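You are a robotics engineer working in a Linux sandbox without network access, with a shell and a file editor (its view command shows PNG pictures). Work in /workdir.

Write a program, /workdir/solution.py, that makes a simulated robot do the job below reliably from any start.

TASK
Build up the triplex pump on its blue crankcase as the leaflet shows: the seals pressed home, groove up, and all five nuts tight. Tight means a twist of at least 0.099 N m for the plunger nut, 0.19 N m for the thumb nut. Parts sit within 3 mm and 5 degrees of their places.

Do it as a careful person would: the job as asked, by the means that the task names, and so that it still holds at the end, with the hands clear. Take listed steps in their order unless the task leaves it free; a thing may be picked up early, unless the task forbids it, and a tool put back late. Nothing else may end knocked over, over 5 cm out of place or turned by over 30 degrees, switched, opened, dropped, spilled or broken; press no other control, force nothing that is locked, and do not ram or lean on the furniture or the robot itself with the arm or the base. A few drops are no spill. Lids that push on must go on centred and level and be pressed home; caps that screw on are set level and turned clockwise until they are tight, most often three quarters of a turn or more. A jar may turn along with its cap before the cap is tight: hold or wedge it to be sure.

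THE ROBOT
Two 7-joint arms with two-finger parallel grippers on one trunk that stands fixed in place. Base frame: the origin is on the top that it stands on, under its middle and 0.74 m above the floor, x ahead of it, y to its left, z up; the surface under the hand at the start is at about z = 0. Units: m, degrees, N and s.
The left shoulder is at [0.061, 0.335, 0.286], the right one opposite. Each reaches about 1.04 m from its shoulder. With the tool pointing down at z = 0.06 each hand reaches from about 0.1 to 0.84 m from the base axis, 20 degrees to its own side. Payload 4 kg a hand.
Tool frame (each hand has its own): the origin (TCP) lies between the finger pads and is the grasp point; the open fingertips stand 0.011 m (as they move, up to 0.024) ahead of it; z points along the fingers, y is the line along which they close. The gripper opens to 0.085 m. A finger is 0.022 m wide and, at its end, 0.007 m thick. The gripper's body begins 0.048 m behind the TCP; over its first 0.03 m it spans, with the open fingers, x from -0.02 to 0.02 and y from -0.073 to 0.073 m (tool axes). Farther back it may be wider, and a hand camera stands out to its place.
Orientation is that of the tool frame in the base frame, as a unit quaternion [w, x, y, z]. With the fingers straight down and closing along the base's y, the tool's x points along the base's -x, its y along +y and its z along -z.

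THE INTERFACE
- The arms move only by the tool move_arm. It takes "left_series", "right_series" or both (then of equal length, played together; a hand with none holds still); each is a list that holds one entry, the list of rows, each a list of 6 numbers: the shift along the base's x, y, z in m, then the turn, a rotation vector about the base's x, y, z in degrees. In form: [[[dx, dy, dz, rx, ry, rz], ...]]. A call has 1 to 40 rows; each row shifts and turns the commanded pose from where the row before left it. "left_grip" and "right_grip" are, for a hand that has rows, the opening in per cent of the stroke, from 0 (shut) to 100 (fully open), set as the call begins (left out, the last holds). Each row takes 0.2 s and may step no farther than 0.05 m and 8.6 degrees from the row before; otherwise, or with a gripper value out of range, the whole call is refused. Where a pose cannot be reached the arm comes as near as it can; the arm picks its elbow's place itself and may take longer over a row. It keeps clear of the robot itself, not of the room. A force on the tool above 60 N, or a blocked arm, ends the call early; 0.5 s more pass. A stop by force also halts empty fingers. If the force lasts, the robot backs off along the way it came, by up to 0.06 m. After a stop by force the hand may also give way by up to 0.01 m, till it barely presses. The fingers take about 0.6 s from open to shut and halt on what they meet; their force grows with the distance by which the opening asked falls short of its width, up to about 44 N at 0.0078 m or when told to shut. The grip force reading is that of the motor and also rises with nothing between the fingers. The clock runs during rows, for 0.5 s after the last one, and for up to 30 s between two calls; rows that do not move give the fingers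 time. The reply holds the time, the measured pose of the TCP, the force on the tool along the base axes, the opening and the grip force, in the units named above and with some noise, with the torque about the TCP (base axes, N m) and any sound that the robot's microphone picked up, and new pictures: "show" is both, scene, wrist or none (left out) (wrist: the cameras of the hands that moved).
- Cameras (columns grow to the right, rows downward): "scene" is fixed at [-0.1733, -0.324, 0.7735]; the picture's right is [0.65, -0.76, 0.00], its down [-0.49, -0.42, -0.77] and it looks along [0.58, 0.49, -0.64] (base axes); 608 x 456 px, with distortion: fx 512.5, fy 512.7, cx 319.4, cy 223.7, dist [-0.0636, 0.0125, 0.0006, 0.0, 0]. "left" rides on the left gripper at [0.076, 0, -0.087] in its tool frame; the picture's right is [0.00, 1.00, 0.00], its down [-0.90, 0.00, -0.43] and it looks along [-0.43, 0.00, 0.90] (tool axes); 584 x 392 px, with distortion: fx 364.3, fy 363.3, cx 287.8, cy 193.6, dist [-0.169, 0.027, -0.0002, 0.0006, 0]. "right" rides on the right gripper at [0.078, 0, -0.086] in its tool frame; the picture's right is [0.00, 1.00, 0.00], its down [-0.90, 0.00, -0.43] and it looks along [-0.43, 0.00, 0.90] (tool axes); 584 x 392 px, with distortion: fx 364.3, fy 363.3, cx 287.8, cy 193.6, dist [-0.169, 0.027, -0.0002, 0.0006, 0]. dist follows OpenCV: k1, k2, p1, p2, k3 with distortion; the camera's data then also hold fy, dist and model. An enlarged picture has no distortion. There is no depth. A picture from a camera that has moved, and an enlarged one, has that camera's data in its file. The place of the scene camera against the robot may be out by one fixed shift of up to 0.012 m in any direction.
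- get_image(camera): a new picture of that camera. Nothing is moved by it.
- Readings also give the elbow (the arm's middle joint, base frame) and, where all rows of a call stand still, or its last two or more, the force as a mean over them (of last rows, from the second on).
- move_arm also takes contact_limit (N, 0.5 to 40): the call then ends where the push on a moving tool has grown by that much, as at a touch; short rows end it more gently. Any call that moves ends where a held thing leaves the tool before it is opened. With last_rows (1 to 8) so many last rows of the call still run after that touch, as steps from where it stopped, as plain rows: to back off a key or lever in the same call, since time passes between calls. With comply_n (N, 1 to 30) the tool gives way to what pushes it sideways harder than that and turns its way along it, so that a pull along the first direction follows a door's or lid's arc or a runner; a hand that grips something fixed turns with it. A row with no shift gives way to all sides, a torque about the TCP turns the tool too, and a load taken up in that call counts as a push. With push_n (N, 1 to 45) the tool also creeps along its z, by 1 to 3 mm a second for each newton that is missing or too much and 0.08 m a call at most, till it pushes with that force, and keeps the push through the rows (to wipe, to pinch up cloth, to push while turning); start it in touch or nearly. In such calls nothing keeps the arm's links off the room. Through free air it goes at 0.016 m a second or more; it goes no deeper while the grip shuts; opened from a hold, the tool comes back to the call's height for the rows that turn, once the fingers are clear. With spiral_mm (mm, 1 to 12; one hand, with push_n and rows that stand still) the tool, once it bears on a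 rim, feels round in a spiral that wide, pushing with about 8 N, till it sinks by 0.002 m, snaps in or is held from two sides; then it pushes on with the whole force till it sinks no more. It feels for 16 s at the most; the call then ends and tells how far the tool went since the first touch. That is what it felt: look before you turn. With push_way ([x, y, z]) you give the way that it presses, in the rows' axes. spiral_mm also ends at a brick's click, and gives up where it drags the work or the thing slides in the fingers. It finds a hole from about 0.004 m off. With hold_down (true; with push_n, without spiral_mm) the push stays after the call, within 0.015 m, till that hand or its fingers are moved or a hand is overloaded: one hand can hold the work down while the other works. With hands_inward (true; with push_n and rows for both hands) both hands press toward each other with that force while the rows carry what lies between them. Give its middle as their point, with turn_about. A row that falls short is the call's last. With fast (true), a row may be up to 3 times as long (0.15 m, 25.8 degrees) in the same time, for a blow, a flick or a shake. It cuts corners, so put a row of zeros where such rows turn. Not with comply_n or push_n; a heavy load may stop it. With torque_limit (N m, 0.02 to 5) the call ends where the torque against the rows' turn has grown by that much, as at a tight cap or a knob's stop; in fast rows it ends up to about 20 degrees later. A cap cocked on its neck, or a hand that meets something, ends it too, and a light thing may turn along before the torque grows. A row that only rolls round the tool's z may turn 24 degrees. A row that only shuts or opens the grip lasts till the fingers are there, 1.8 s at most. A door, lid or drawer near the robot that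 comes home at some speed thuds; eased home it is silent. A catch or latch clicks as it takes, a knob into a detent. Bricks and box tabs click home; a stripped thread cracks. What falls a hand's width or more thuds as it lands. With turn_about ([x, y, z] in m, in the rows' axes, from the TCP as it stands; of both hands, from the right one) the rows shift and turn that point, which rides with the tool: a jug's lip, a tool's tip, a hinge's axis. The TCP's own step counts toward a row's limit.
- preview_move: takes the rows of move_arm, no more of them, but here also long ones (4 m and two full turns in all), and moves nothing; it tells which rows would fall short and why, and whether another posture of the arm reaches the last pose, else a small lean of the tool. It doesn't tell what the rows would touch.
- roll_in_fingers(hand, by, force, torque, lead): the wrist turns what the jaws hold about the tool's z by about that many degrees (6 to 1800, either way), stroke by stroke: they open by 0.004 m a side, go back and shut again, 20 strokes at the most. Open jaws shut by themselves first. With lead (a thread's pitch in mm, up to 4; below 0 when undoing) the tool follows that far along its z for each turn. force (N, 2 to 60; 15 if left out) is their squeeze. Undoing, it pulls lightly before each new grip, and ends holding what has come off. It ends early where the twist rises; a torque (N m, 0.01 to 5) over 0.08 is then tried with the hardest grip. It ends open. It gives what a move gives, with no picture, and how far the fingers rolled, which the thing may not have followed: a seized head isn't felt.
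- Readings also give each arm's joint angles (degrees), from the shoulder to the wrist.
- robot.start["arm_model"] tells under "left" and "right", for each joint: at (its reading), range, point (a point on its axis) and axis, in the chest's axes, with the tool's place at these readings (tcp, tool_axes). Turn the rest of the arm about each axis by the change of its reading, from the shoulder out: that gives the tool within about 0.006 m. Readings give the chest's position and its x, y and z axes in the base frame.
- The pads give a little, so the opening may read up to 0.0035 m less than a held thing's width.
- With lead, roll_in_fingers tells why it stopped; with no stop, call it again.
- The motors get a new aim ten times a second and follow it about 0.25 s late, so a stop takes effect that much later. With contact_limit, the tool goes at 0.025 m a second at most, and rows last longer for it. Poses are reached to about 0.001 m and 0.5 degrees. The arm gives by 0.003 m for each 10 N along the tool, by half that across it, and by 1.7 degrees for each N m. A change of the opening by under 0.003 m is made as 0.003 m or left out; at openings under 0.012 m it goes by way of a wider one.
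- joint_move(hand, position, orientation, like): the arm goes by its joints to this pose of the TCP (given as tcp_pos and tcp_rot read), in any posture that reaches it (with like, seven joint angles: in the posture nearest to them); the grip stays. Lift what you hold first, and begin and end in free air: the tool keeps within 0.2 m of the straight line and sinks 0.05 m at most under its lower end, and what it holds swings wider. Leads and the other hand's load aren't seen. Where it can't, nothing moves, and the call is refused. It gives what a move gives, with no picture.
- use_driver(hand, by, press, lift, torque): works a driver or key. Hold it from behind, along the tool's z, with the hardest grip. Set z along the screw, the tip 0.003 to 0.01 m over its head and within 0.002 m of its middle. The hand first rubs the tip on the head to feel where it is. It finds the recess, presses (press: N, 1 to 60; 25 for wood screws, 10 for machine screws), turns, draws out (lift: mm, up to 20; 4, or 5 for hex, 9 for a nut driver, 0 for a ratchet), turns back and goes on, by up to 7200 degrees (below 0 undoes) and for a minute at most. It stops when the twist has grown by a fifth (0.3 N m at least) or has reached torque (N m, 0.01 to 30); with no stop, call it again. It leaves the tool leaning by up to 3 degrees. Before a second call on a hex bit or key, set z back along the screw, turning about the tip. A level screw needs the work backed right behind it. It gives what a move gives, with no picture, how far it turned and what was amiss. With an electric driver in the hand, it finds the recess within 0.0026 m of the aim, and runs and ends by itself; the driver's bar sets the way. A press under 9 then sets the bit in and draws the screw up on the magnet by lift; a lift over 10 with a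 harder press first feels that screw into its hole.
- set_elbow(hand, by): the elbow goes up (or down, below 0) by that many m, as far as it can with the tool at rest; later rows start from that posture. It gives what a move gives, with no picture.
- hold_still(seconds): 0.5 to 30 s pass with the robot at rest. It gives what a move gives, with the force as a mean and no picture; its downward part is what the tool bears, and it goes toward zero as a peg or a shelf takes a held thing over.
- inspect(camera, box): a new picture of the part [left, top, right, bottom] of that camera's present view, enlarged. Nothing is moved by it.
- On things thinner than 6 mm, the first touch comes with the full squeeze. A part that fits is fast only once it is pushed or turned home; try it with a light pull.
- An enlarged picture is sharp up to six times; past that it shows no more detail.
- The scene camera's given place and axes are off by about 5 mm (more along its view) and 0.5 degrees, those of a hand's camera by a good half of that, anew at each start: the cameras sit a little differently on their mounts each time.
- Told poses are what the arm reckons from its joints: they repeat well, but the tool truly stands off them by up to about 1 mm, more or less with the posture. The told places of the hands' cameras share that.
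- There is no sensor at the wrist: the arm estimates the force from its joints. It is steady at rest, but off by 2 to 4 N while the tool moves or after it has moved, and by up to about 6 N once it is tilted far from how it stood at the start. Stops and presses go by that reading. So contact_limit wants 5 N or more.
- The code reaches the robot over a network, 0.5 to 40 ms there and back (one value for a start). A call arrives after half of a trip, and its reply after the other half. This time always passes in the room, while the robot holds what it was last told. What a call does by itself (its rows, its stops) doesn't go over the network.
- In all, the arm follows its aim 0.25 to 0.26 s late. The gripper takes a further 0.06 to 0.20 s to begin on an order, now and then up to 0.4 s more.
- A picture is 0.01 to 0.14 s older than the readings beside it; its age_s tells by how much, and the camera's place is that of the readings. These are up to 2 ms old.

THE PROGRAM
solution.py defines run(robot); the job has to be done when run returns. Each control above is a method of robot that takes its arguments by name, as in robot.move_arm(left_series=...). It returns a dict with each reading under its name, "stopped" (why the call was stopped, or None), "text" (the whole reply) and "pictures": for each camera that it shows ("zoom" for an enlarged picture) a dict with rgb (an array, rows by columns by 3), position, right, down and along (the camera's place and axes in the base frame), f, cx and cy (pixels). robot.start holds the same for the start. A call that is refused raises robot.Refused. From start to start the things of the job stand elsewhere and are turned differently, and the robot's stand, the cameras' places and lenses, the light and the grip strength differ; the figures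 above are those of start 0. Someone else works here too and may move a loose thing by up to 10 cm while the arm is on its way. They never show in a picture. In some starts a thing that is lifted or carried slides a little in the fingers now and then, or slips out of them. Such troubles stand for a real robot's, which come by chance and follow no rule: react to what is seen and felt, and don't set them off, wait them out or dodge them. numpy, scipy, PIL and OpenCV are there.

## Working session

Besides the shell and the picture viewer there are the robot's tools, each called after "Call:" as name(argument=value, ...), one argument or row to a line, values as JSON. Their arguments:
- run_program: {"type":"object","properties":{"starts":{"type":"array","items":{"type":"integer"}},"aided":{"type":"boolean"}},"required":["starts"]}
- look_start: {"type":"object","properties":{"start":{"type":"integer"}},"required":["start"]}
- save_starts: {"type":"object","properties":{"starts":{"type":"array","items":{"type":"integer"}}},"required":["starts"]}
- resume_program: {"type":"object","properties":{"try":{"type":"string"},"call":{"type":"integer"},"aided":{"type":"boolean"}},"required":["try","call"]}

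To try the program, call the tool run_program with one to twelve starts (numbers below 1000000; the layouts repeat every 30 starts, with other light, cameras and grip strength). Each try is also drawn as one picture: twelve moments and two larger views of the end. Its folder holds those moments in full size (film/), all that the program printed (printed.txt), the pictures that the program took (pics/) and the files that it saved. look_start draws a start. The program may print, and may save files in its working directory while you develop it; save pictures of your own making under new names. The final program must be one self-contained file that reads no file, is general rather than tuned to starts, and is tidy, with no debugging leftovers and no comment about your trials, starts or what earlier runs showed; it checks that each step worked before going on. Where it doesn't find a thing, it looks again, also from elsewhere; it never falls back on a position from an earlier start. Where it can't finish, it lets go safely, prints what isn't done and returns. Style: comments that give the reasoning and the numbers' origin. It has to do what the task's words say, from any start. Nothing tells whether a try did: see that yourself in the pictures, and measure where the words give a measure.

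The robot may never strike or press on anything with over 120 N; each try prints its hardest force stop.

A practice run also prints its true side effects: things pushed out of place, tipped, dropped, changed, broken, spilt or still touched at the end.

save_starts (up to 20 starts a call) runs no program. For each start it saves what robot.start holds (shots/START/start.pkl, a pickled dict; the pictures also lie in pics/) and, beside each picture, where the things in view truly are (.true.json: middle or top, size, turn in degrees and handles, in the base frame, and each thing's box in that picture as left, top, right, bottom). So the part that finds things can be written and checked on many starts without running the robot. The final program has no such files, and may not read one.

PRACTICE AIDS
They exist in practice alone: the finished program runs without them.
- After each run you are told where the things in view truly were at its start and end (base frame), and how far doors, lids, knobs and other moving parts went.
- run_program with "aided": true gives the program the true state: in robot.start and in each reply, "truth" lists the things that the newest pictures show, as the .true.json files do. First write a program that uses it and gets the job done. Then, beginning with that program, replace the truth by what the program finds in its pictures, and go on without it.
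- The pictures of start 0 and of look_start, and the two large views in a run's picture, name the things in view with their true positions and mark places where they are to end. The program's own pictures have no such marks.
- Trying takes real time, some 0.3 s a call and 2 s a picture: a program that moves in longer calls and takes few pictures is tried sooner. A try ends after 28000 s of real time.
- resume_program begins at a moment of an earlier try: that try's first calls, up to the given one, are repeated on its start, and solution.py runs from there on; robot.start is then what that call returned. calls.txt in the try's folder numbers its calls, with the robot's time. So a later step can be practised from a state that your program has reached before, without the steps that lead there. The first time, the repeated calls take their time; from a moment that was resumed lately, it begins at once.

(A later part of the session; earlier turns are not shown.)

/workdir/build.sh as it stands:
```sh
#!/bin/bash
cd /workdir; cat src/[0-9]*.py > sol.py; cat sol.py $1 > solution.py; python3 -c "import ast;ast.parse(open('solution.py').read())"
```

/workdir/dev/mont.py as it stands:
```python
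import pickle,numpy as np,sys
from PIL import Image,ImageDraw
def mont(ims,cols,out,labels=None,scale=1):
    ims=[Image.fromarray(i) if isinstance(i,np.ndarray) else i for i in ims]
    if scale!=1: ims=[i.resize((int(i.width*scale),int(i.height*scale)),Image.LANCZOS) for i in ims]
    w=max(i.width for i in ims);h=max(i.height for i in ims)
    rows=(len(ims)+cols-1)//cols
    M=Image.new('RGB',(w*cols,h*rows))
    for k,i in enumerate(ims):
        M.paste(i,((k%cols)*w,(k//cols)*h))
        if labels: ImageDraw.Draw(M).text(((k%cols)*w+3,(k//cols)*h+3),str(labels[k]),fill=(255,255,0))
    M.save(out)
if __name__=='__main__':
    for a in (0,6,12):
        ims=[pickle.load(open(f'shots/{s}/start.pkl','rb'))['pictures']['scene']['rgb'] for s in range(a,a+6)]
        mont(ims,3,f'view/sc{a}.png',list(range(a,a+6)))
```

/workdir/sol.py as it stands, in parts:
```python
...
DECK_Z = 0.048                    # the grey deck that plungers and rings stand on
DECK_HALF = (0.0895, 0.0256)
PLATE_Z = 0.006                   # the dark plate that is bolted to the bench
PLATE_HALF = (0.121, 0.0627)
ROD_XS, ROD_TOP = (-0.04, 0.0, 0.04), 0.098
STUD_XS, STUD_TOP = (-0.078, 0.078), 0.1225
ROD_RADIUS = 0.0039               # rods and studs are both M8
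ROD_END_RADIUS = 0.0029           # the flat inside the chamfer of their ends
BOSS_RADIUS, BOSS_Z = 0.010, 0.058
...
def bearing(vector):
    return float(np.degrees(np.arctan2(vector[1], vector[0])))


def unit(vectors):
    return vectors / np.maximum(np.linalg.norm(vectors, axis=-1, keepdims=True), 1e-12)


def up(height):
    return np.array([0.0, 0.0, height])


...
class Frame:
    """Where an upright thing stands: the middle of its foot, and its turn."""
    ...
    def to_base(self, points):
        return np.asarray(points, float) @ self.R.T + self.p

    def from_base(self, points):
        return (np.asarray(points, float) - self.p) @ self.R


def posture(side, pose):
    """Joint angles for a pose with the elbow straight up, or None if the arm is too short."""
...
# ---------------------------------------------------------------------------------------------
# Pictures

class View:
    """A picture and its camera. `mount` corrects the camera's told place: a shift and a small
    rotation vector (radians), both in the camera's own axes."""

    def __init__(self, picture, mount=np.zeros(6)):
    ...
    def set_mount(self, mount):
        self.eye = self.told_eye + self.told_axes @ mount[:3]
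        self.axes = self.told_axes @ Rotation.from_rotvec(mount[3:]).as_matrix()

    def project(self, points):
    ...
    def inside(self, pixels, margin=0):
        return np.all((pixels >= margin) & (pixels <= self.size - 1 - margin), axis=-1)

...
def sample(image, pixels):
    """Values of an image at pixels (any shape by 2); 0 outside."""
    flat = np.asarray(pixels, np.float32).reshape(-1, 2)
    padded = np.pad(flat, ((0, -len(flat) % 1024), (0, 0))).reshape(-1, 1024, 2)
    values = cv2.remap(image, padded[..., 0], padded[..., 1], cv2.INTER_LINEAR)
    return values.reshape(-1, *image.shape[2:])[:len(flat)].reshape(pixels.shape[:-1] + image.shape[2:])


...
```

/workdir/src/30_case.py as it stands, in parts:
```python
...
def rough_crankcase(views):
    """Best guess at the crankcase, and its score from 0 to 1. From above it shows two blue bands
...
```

View /workdir/view/a.png

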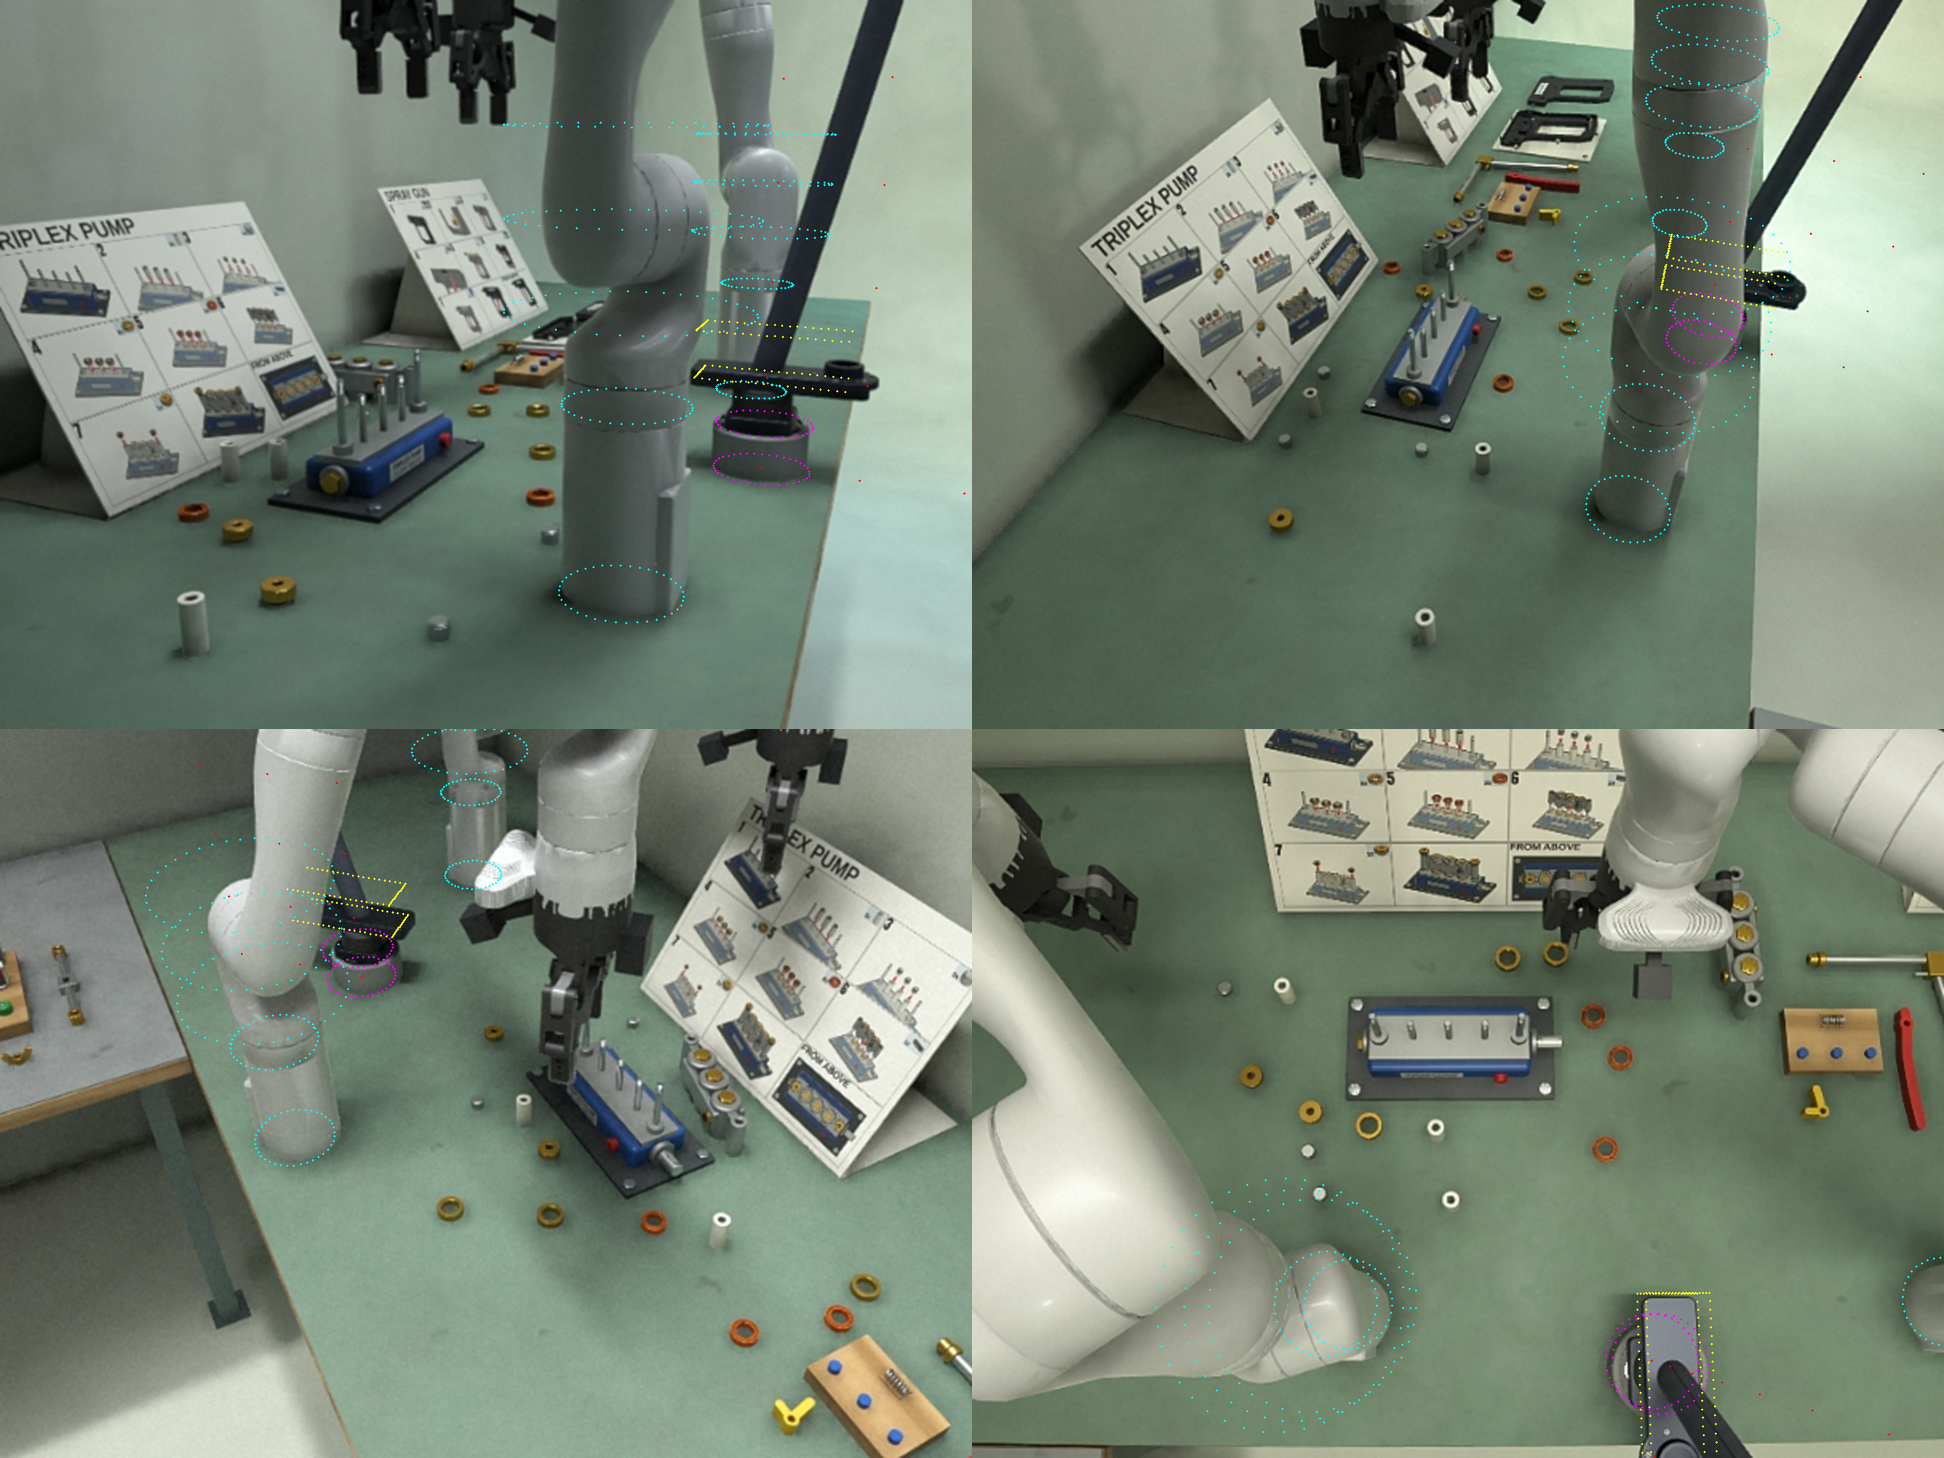

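```bash
cd /workdir && df -h . | tail -1 && ls runs/009_start0 runs/009_start0/pics | head -40 && head -20 runs/009_start0/calls.txt | cut -c1-200 && cat runs/009_start0/pics/$(ls runs/009_start0/pics | grep json | head -1) && cat runs/009_start0/printed.txt | cut -c1-260 | tail -60
```

```text
/dev/vda        252G  1.6G   80G   2% /
runs/009_start0:
calls.txt
film
film.png
log.pkl
pics
printed.txt
solution.py

runs/009_start0/pics:
129_zoom.json
129_zoom.png
135_left.json
135_left.png
137_left.json
137_left.png
140_left.json
140_left.png
142_left.json
142_left.png
145_left.json
145_left.png
154_left.json
154_left.png
155_zoom.json
155_zoom.png
158_left.json
158_left.png
159_zoom.json
159_zoom.png
161_left.json
161_left.png
162_zoom.json
162_zoom.png
164_left.json
164_left.png
165_zoom.json
165_zoom.png
168_left.json
168_left.png
1 3.1 s move_arm
2 16.3 s joint_move
3 17.0 s move_arm
4 18.4 s move_arm
5 19.7 s move_arm
6 21.0 s move_arm
7 22.1 s move_arm
8 23.4 s move_arm
9 25.5 s move_arm
10 26.4 s move_arm
11 27.1 s move_arm
12 27.8 s move_arm
13 28.5 s move_arm
14 29.2 s move_arm
15 30.0 s move_arm
16 33.3 s move_arm
17 34.5 s move_arm
18 35.4 s move_arm
19 36.3 s move_arm
20 36.3 s get_image
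{"position": [0.3607, 0.0943, 0.2397], "right": [-1.0, -0.0069, -0.0085], "down": [-0.0099, 0.9032, 0.4293], "along": [0.0048, 0.4293, -0.9032], "f": 1251.7, "cx": 286.0, "cy": 254.0, "age_s": 0.128}mv [ 28.  21.   0. 122.   0.  37.  62.] [25.3, 21.3, -2.8, 121.9, 1.2, 36.9, 61.3] err [-0.0006  0.0004  0.0002] 0.4 F [-1.8, 2.6, 0.5] t 228.3 None []
roll 0.14 t 240.4 p [0.3607, 0.1706, 0.1168] F [-2.6, 1.4, -0.4] Tz 0.13 w 0.0248 0.1 j7 -7.2 73.1 the twist at the wrist rose to the torque asked for ['fingers rolled: 8.0', 'strokes: 2', 'stopped: the twist at the wrist rose to the torque asked for']
     -58.0
roll 0.14 t 251.1 p [0.3608, 0.1705, 0.1168] F [-1.9, 2.2, -0.8] Tz 0.02 w 0.0248 0.0 j7 -7.9 74.0 the twist at the wrist rose to the torque asked for ['fingers rolled: 2.0', 'strokes: 2', 'stopped: the twist at the wrist rose to the torque asked for']
     -60.0
roll 0.20 t 262.3 p [0.3606, 0.1701, 0.1167] F [-1.0, 2.5, -0.8] Tz 0.19 w 0.0248 0.2 j7 -9.4 76.9 the twist at the wrist rose to the torque asked for ['fingers rolled: 2.0', 'strokes: 2', 'stopped: the twist at the wrist rose to the torque asked for']
     -62.0
roll 0.30 t 272.0 p [0.361, 0.1694, 0.1165] F [-2.1, 0.8, -1.1] Tz -0.09 w 0.0248 0.1 j7 -58.4 160.1  ['fingers rolled: 120.0', 'strokes: 2']
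     -64.0
roll 0.45 t 288.7 p [0.361, 0.1694, 0.1169] F [-1.7, 1.7, -0.3] Tz 0.04 w 0.0248 0.0 j7 -68.0 151.9  ['fingers rolled: 120.0', 'strokes: 2']
     -66.0
mv [  28.   12.    0.  115.   -0.   53. -158.] [-26.1, 34.0, -79.5, 113.1, 37.3, 65.1, 160.8] err [-0.0001  0.0003  0.0002] 0.36 F [-2.2, 1.0, -0.6] t 289.8 None []
jm [49. 38.  0. 73.  0. 69. 50.] [48.1, 37.5, -2.1, 73.1, 1.6, 69.3, 48.7] err [-0.0006 -0.0003 -0.0003] t 296.1 None []
before t 297.4 p [0.419, -0.0873, 0.1997] F [-2.3, 2.1, -0.1] Tz 0.0 w 0.0664 0.0 j7 -2.1 48.8  []
shut t 305.6 p [0.4194, -0.0869, 0.0481] F [-1.3, 3.1, 0.3] Tz 0.08 w 0.042 43.5 j7 -1.5 48.7  []
up t 308.2 p [0.4194, -0.0872, 0.2001] F [-1.5, 1.6, -5.3] Tz -0.02 w 0.042 43.4 j7 -2.9 48.6  []
   truth {'centre': [0.419, -0.087, 0.18], 'yaw': 81.0, 'tilt': 0, 'foot_top_z': [0.152, 0.208]}
mv [ 28.  12.   0. 115.   0.  53.  62.] [29.6, 12.2, 2.1, 114.5, -0.6, 53.3, 63.0] err [ 0.0006 -0.0009 -0.0005] 0.08 F [-0.9, 2.8, -5.0] t 310.9 None []
mv [ 28.  14.   0. 117.  -0.  49.  62.] [29.4, 14.3, 1.9, 116.7, -0.7, 48.9, 63.1] err [ 0.0008 -0.0008 -0.0006] 0.18 F [-2.0, 1.2, -3.4] t 311.6 None []
   truth {'centre': [0.361, 0.169, 0.158], 'yaw': 90.0, 'tilt': 0, 'foot_top_z': [0.129, 0.186]}
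in t 315.6 p [0.361, 0.1698, 0.1058] F [-2.4, 3.7, -3.0] Tz 0.26 w 0.042 43.3 j7 1.1 63.1 stopped in row 17 (left hand): the force on the tool changed by as muc []
   truth {'centre': [0.36, 0.169, 0.086], 'yaw': 90.0, 'tilt': 0, 'foot_top_z': [0.058, 0.114]}
in2 t 316.9 p [0.361, 0.1699, 0.1058] F [-1.5, 3.0, -3.4] Tz 0.19 w 0.042 43.5 j7 0.9 63.0 stopped in row 4 (left hand): the force on the tool changed by as much []
   truth {'centre': [0.36, 0.169, 0.086], 'yaw': 90.0, 'tilt': 0, 'foot_top_z': [0.058, 0.114]}
mv [ 28.  12.   0. 115.   0.  53.  62.] [28.0, 11.8, 0.2, 114.8, -0.1, 53.2, 62.3] err [-0.0011  0.0002  0.0008] 0.14 F [-1.9, 1.1, -0.8] t 319.8 None []
   truth {'centre': [0.36, 0.17, 0.086], 'yaw': 90.0, 'tilt': 0, 'foot_top_z': [0.058, 0.114]}
mv [ 28.  12.   0. 115.   0.  53.  62.] [28.0, 12.0, 0.2, 114.7, -0.1, 53.3, 62.3] err [-0.0008  0.      0.0003] 0.0 F [-2.2, 1.1, -0.9] t 320.6 None []
mv [-16.  23.   0.  99.   0.  58. 106.] [-7.6, 22.5, 12.1, 99.4, -5.4, 58.6, 111.6] err [-0.0006 -0.0011  0.    ] 0.08 F [-1.4, 1.9, -0.2] t 323.4 None []
down t 326.2 p [0.4727, 0.4492, 0.0265] F [-1.3, 2.7, 0.8] Tz 0.15 w 0.0424 0.1 j7 8.1 115.8  []
shut t 328.1 p [0.4719, 0.4499, 0.0265] F [-1.4, 1.9, 0.2] Tz 0.14 w 0.0252 43.5 j7 8.0 116.0  []
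up t 329.7 p [0.4716, 0.4499, 0.2005] F [-2.2, 1.7, -1.6] Tz 0.06 w 0.0252 43.9 j7 11.7 111.6  []
jm [ 15.   9.   0. 119.   0.  52. -15.] [15.3, 8.5, 0.5, 119.2, -0.2, 52.1, -14.9] err [ 0.0004 -0.0002  0.0003] t 336.8 None []
mv [ 15.  13.   0. 124.   0.  43. -15.] [15.2, 13.2, 0.4, 123.8, -0.3, 42.8, -14.8] err [-0.0002  0.0001  0.0002] 0.34 F [-1.4, 1.1, -0.3] t 337.7 None []
   truth {'centre': [0.359, 0.248, 0.136], 'yaw': -17.0, 'tilt': 0, 'foot_top_z': [0.129, 0.144]}
nut on t 340.1 p [0.3617, 0.2481, 0.1432] F [-0.1, 1.5, -0.4] Tz 0.18 w 0.0252 43.9 j7 0.4 -14.7 stopped in row 9 (left hand): the force on the tool changed by as much []
   truth {'centre': [0.36, 0.248, 0.123], 'yaw': -16.0, 'tilt': 0, 'foot_top_z': [0.116, 0.13]}
roll t 390.0 p [0.3608, 0.2478, 0.14] F [-2.9, 1.7, -0.5] Tz -0.2 w 0.038 0.0 j7 -73.3 116.4  ['fingers rolled: 720.0', 'strokes: 5']
   truth {'centre': [0.36, 0.248, 0.121], 'yaw': -16.0, 'tilt': 0, 'foot_top_z': [0.114, 0.128]}
roll t 448.9 p [0.3597, 0.2482, 0.1374] F [-1.2, 1.2, -0.8] Tz 0.0 w 0.038 0.0 j7 -73.3 115.6  ['fingers rolled: 720.0', 'strokes: 5']
   truth {'centre': [0.36, 0.248, 0.118], 'yaw': -15.0, 'tilt': 0, 'foot_top_z': [0.111, 0.125]}
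roll t 507.9 p [0.3607, 0.2481, 0.1343] F [-2.0, 1.6, -0.9] Tz 0.19 w 0.038 0.1 j7 -73.6 114.7  ['fingers rolled: 720.0', 'strokes: 5']
   truth {'centre': [0.36, 0.248, 0.116], 'yaw': -15.0, 'tilt': 0, 'foot_top_z': [0.109, 0.123]}
roll t 519.4 p [0.3606, 0.2481, 0.1335] F [-2.7, 2.1, 0.0] Tz -0.03 w 0.038 0.0 j7 -77.1 126.2 the twist at the wrist rose to the torque asked for ['fingers rolled: 11.0', 'strokes: 2', 'stopped: the twist at the wrist rose to the torque asked for']
   truth {'centre': [0.36, 0.248, 0.116], 'yaw': -31.0, 'tilt': 0, 'foot_top_z': [0.109, 0.123]}
roll 0.25 t 530.9 p [0.3608, 0.2483, 0.1328] F [-3.6, 2.2, -0.7] Tz 0.18 w 0.0376 0.1 j7 -78.1 130.2 the twist at the wrist rose to the torque asked for ['fingers rolled: 1.0', 'strokes: 2', 'stopped: the twist at the wrist rose to the torque asked for']
     -36.0
roll 0.35 t 542.7 p [0.3612, 0.2482, 0.1327] F [-1.5, 2.6, -0.4] Tz 0.22 w 0.0376 0.1 j7 -78.7 133.1 the twist at the wrist rose to the torque asked for ['fingers rolled: 2.0', 'strokes: 2', 'stopped: the twist at the wrist rose to the torque asked for']
     -38.0
roll 0.50 t 559.1 p [0.3613, 0.2486, 0.1327] F [0.3, 2.3, 0.4] Tz 0.03 w 0.038 0.1 j7 -77.3 134.2  ['fingers rolled: 120.0', 'strokes: 2']
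     -42.0
roll 0.80 t 575.7 p [0.3611, 0.2483, 0.1326] F [-1.7, 3.9, -0.3] Tz -0.01 w 0.038 0.1 j7 -75.9 135.0  ['fingers rolled: 120.0', 'strokes: 2']
     -42.0
```

```bash
cd /workdir && python3 -c "
import sys;sys.path[:0]=['.','dev']
from mont import *
L=[l for r in('007','008','009') for l in pickle.load(open(f'runs/{r}_start0/log.pkl','rb'))]
print([(l['tag'],l['cam']) for l in L])
mont([l['pic']['rgb'] for l in L[:16]],4,'view/a.png',[l['tag'] for l in L],scale=.8)
"
```

```text
[('ceramic plunger', 'zoom'), ('ceramic plunger', 'zoom'), ('ceramic plunger', 'zoom'), ('plunger nut', 'zoom'), ('plunger nut', 'zoom'), ('plunger nut', 'zoom'), ('plunger nut', 'zoom'), ('plunger nut', 'zoom'), ('plunger nut', 'zoom'), ('plunger nut', 'zoom'), ('ceramic plunger', 'zoom'), ('plunger nut', 'zoom'), ('plunger nut', 'zoom'), ('plunger nut', 'zoom'), ('brass ring', 'zoom'), ('brass ring', 'zoom'), ('plunger seal', 'zoom'), ('plunger seal', 'zoom'), ('plunger seal', 'zoom'), ('plunger seal', 'zoom'), ('plunger seal', 'zoom'), ('plunger seal', 'zoom'), ('plunger seal', 'zoom'), ('pump manifold', 'zoom'), ('pump manifold', 'zoom'), ('pump manifold', 'zoom'), ('pump manifold', 'zoom'), ('pump manifold', 'zoom'), ('thumb nut', 'zoom'), ('thumb nut', 'zoom'), ('thumb nut', 'zoom'), ('thumb nut', 'zoom'), ('thumb nut', 'zoom'), ('thumb nut', 'zoom')]
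```

View /workdir/view/a.png

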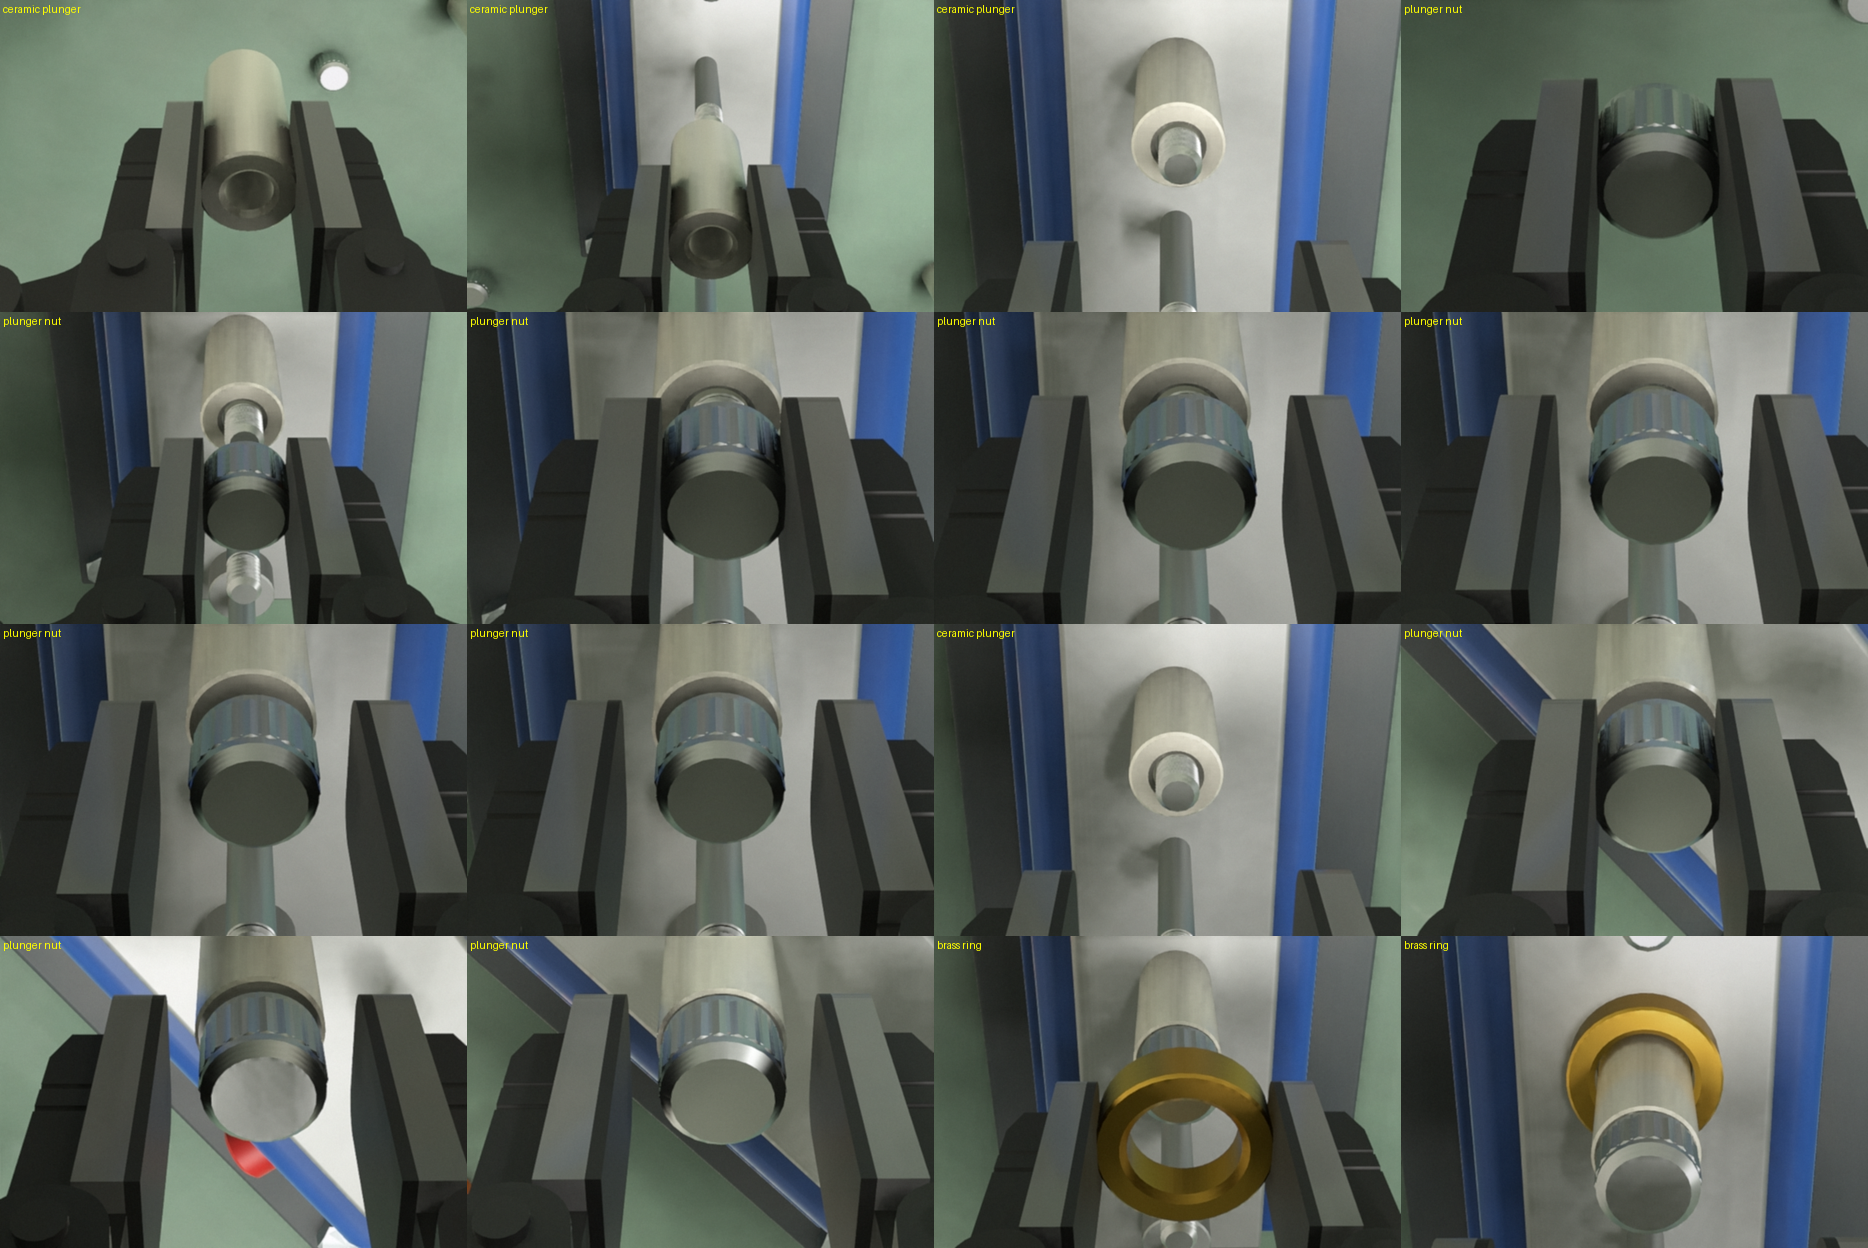

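```bash
cd /workdir && cat > src/25_edges.py <<'EOF'


# An outline is an array (n, 2, 3): points on a thing's edges, each with a second point a hair
# further along the same edge, so that moving and projecting it also gives the edge's direction.

def segment(start, end, count):
    start, end = np.array(start, float), np.array(end, float)
    points = start + ((np.arange(count) + 0.5) / count)[:, None] * (end - start)
    return np.stack([points, points + 1e-4 * unit(end - start)], axis=1)


def circle(x, z, radius, count, middle=0.0, span=360.0):
    """A level circle about (x, 0, z), or the arc of it that is centred on the bearing `middle`."""
    angles = np.radians(middle + span * ((np.arange(count) + 0.5) / count - 0.5))[:, None] + [0, 0.01]
    return np.stack([x + radius * np.cos(angles), radius * np.sin(angles), z + 0 * angles], axis=-1)


def rectangle(half, z, count):
    corners = [(half[0] * i, half[1] * j, z) for i, j in ((1, 1), (-1, 1), (-1, -1), (1, -1))]
    return np.vstack([segment(corners[k - 1], corners[k], count if k % 2 else count // 2) for k in range(4)])


def flanks(eye, x, radius, low, high, count):
    """The two lines along which an upright cylinder at (x, 0) is seen to end."""
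    toward = eye[:2] - [x, 0]
    spread = np.degrees(np.arccos(min(1.0, radius / np.linalg.norm(toward))))
    feet = circle(x, 0, radius, 2, bearing(toward), 4 * spread)[:, 0]
    return np.vstack([segment(foot + up(low), foot + up(high), count) for foot in feet])


def edge_profiles(view, outline, reach):
    """Pixels of an outline, their normals, and the contrast at each half pixel along those."""
    ends = view.project(outline)
    pixels, along = ends[:, 0], unit(ends[:, 1] - ends[:, 0])
    normals = along[:, ::-1] * [-1, 1]
    steps = np.arange(-reach - 1, reach + 1.01, 0.5)
    lines = pixels[:, None] + steps[:, None] * normals[:, None]
    colours = np.mean([sample(view.soft, lines + k * along[:, None]) for k in (-1.5, 0, 1.5)], axis=0)
    contrast = np.linalg.norm(colours[:, 2:] - colours[:, :-2], axis=-1)
    return pixels, normals, steps[1:-1], contrast * view.inside(pixels, reach + 3)[:, None]


def nearest_edges(view, outline, reach):
    """For each point of an outline: the edge that best combines strength with nearness, its
    normal, and whether it stands out of the grain."""
    pixels, normals, steps, contrast = edge_profiles(view, outline, reach)
    inner = contrast[:, 1:-1]
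    peaks = inner * (inner >= contrast[:, :-2]) * (inner > contrast[:, 2:])
    best = (peaks * np.exp(-(steps[1:-1] / reach) ** 2)).argmax(axis=1)
    rows = np.arange(len(best))
    before, at, after = (contrast[rows, best + k] for k in range(3))
    offsets = steps[best + 1] + 0.25 * (before - after) / np.minimum(before - 2 * at + after, -1e-6)
    found = peaks[rows, best] > FAINTEST_EDGE
    return pixels + (offsets * found)[:, None] * normals, normals, found


def best_shift(view, outline, shifts):
    """The one of many shifts that lays an outline on the most edges. Contrast counts only up
    to a cap, so that many faint edges outweigh a few glaring ones."""
    ends = view.project(outline)
    normals = unit(ends[:, 1] - ends[:, 0])[:, ::-1] * [-1, 1]
    pixels = view.project(outline[:, 0] + shifts[:, None])
    contrast = np.linalg.norm(sample(view.soft, pixels + normals) - sample(view.soft, pixels - normals), axis=-1)
    scores = np.mean(np.tanh(contrast / (8 * FAINTEST_EDGE)) * view.inside(pixels, 2), axis=1)
    return shifts[scores.argmax()], float(scores.max())


def grid(reach, step, *directions):
    """All shifts of up to `reach` along each of the given directions."""
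    ticks = np.arange(-round(reach / step), round(reach / step) + 1) * step
    counts = np.stack(np.meshgrid(*[ticks] * len(directions)), axis=-1).reshape(-1, len(directions))
    return counts @ np.array(directions, float)


def fit_edges(model, start, spread, reaches, expected=None):
    """Adjusts the unknowns x until the outlines lie on the pictures' edges. `model(x)` lists
    pairs of view and outline; `spread` is how far each unknown may be from `expected`; edges are
    sought within each of `reaches` (pixels) in turn. Returns x and the share of points that fit."""
    x, spread = np.array(start, float), np.array(spread, float)
    expected = x.copy() if expected is None else expected

    def pixels(values):
        return np.vstack([view.project(outline[:, 0]) for view, outline in model(values)])

    for reach in reaches:
        edges, normals, found = map(np.concatenate, zip(*(nearest_edges(*pair, reach) for pair in model(x))))
        now = pixels(x)
        misses = np.sum((now - edges) * normals, axis=1)
        slopes = np.column_stack([np.sum((pixels(x + nudge) - now) * normals, axis=1) / 0.01
                                  for nudge in np.diag(0.01 * spread)])
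        tolerance, step = max(0.3, reach / 4), np.zeros(len(x))
        for _ in range(8):                        # Cauchy weights let stray edges go
            weights = found / (9 * (tolerance ** 2 + (misses + slopes @ step) ** 2))
            step = -np.linalg.solve(slopes.T @ (slopes * weights[:, None]) + np.eye(len(x)),
                                    slopes.T @ (weights * misses) + (x - expected) / spread)
        x = x + step * spread
    return x, float(np.mean(found & (np.abs(misses + slopes @ step) < max(0.7, reach / 2))))
EOF
python3 - <<'EOF'
import re
p='/workdir/src/20_view.py';s=open(p).read()
s=s.replace("# Pictures\n\n","# Pictures\n\nFAINTEST_EDGE = 3.0               # contrast per pixel; the cameras' grain stays below it\n\n\n")
open(p,'w').write(s.rstrip('\n')+'\n')
p='/workdir/src/30_case.py';s=open(p).read().rstrip('\n')+'\n'
s+='''

def crankcase_outline(view, case, bare_rods=ROD_XS):
    eye = case.from_base(view.eye)
    edges = [rectangle(DECK_HALF, DECK_Z, 40), rectangle(PLATE_HALF, PLATE_Z, 30)]
    posts = [(x, DECK_Z, ROD_TOP) for x in bare_rods] + [(x, BOSS_Z, STUD_TOP) for x in STUD_XS]
    for x, low, high in posts:                    # the flanks end under the thread
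        edges += [flanks(eye, x, ROD_RADIUS, low + 0.002, high - 0.012, 10), circle(x, high, ROD_END_RADIUS, 12)]
    edges += [circle(x, BOSS_Z, BOSS_RADIUS, 20) for x in STUD_XS]
    return case.to_base(np.vstack(edges))


def calibrate(views, rough):
    """Finds the crankcase and the camera's mount together, from views taken all round it: a
    wrong mount would make it seem to circle as the hand turns. Returns both and the fit."""
    def lay(view, yaw):
        outline = crankcase_outline(view, Frame(rough.p, yaw))
        return best_shift(view, outline, grid(0.021, 0.0015, (1, 0, 0), (0, 1, 0)))

    def model(x):
        for view, shift in zip(views, x[10:].reshape(-1, 3)):
            view.set_mount(x[4:10])
            yield view, crankcase_outline(view, Frame(x[:3] + shift, x[3]))

    yaw = max(rough.yaw + np.arange(-4, 5), key=lambda turn: lay(views[0], turn)[1])
    expected = np.r_[rough.p, yaw, np.zeros(6 + 3 * len(views))]
    start = np.r_[expected[:10], np.ravel([lay(view, yaw)[0] for view in views])]
    # The bench is at z = 0, the mount is off by some 3 mm and 0.3 degrees, and each view has an
    # error of its own since the arm's true place differs from the told one with its posture.
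    spread = np.r_[0.02, 0.02, 0.0003, 3.0, [0.004] * 3, [0.005] * 3, [0.0003] * (3 * len(views))]
    x, share = fit_edges(model, start, spread, (7, 6, 5, 4, 3, 2, 1.5), expected)
    return Frame(x[:3], x[3]), x[4:10], share
'''
open(p,'w').write(s)
EOF
cat > dev/t5.py <<'EOF'
import sys;sys.path[:0]=['.','dev']
from sol import *
import pickle,time
np.set_printoptions(precision=2,suppress=True)
L=[l for l in pickle.load(open(f'runs/006_start0/log.pkl','rb')) if l['tag']=='cal']
for idx in ([0,1,2,3,4,5],[0,2,5],[1,2,3,4],[0,1,2],[6,7,8,9,10],[6,8,10]):
    V=[View(L[i]['pic']) for i in idx];t=time.time()
    f,sc=rough_crankcase(V[:1]);c,m,sh=calibrate(V,f)
    print(idx,f.p,f.yaw,c.p*1000,round(c.yaw,2),m*1000,sh,time.time()-t)
EOF
./build.sh && python3 dev/t5.py
```

```text
[0, 1, 2, 3, 4, 5] [0.36 0.17 0.  ] 90.0 [361.3  170.06  -0.02] 89.95 [-2.74  1.2   5.52 -0.36 -0.33  4.36] 0.7284552845528456 1.7880897521972656
[0, 2, 5] [0.36 0.17 0.  ] 90.0 [361.29 170.02  -0.  ] 90.11 [-2.83  0.9   5.71 -1.65 -0.11  1.43] 0.7471544715447155 1.100010871887207
[1, 2, 3, 4] [0.37 0.17 0.  ] 90.0 [361.37 170.12   0.01] 89.97 [-2.88  1.38  5.31  0.38  0.19  4.5 ] 0.7341463414634146 1.2515766620635986
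[0, 1, 2] [0.36 0.17 0.  ] 90.0 [361.36 170.17   0.02] 90.17 [-2.9   1.15  5.24 -0.65  0.21  0.67] 0.7943089430894309 1.056990385055542
[6, 7, 8, 9, 10] [0.37 0.17 0.  ] 90.0 [359.98 169.67  -0.09] 89.86 [0.68 5.69 2.08 2.6  0.69 2.08] 0.7804878048780488 1.4453034400939941
[6, 8, 10] [0.37 0.17 0.  ] 90.0 [359.84 169.66  -0.05] 89.87 [0.59 5.45 2.31 1.76 0.26 2.  ] 0.7796747967479675 1.0675101280212402
```

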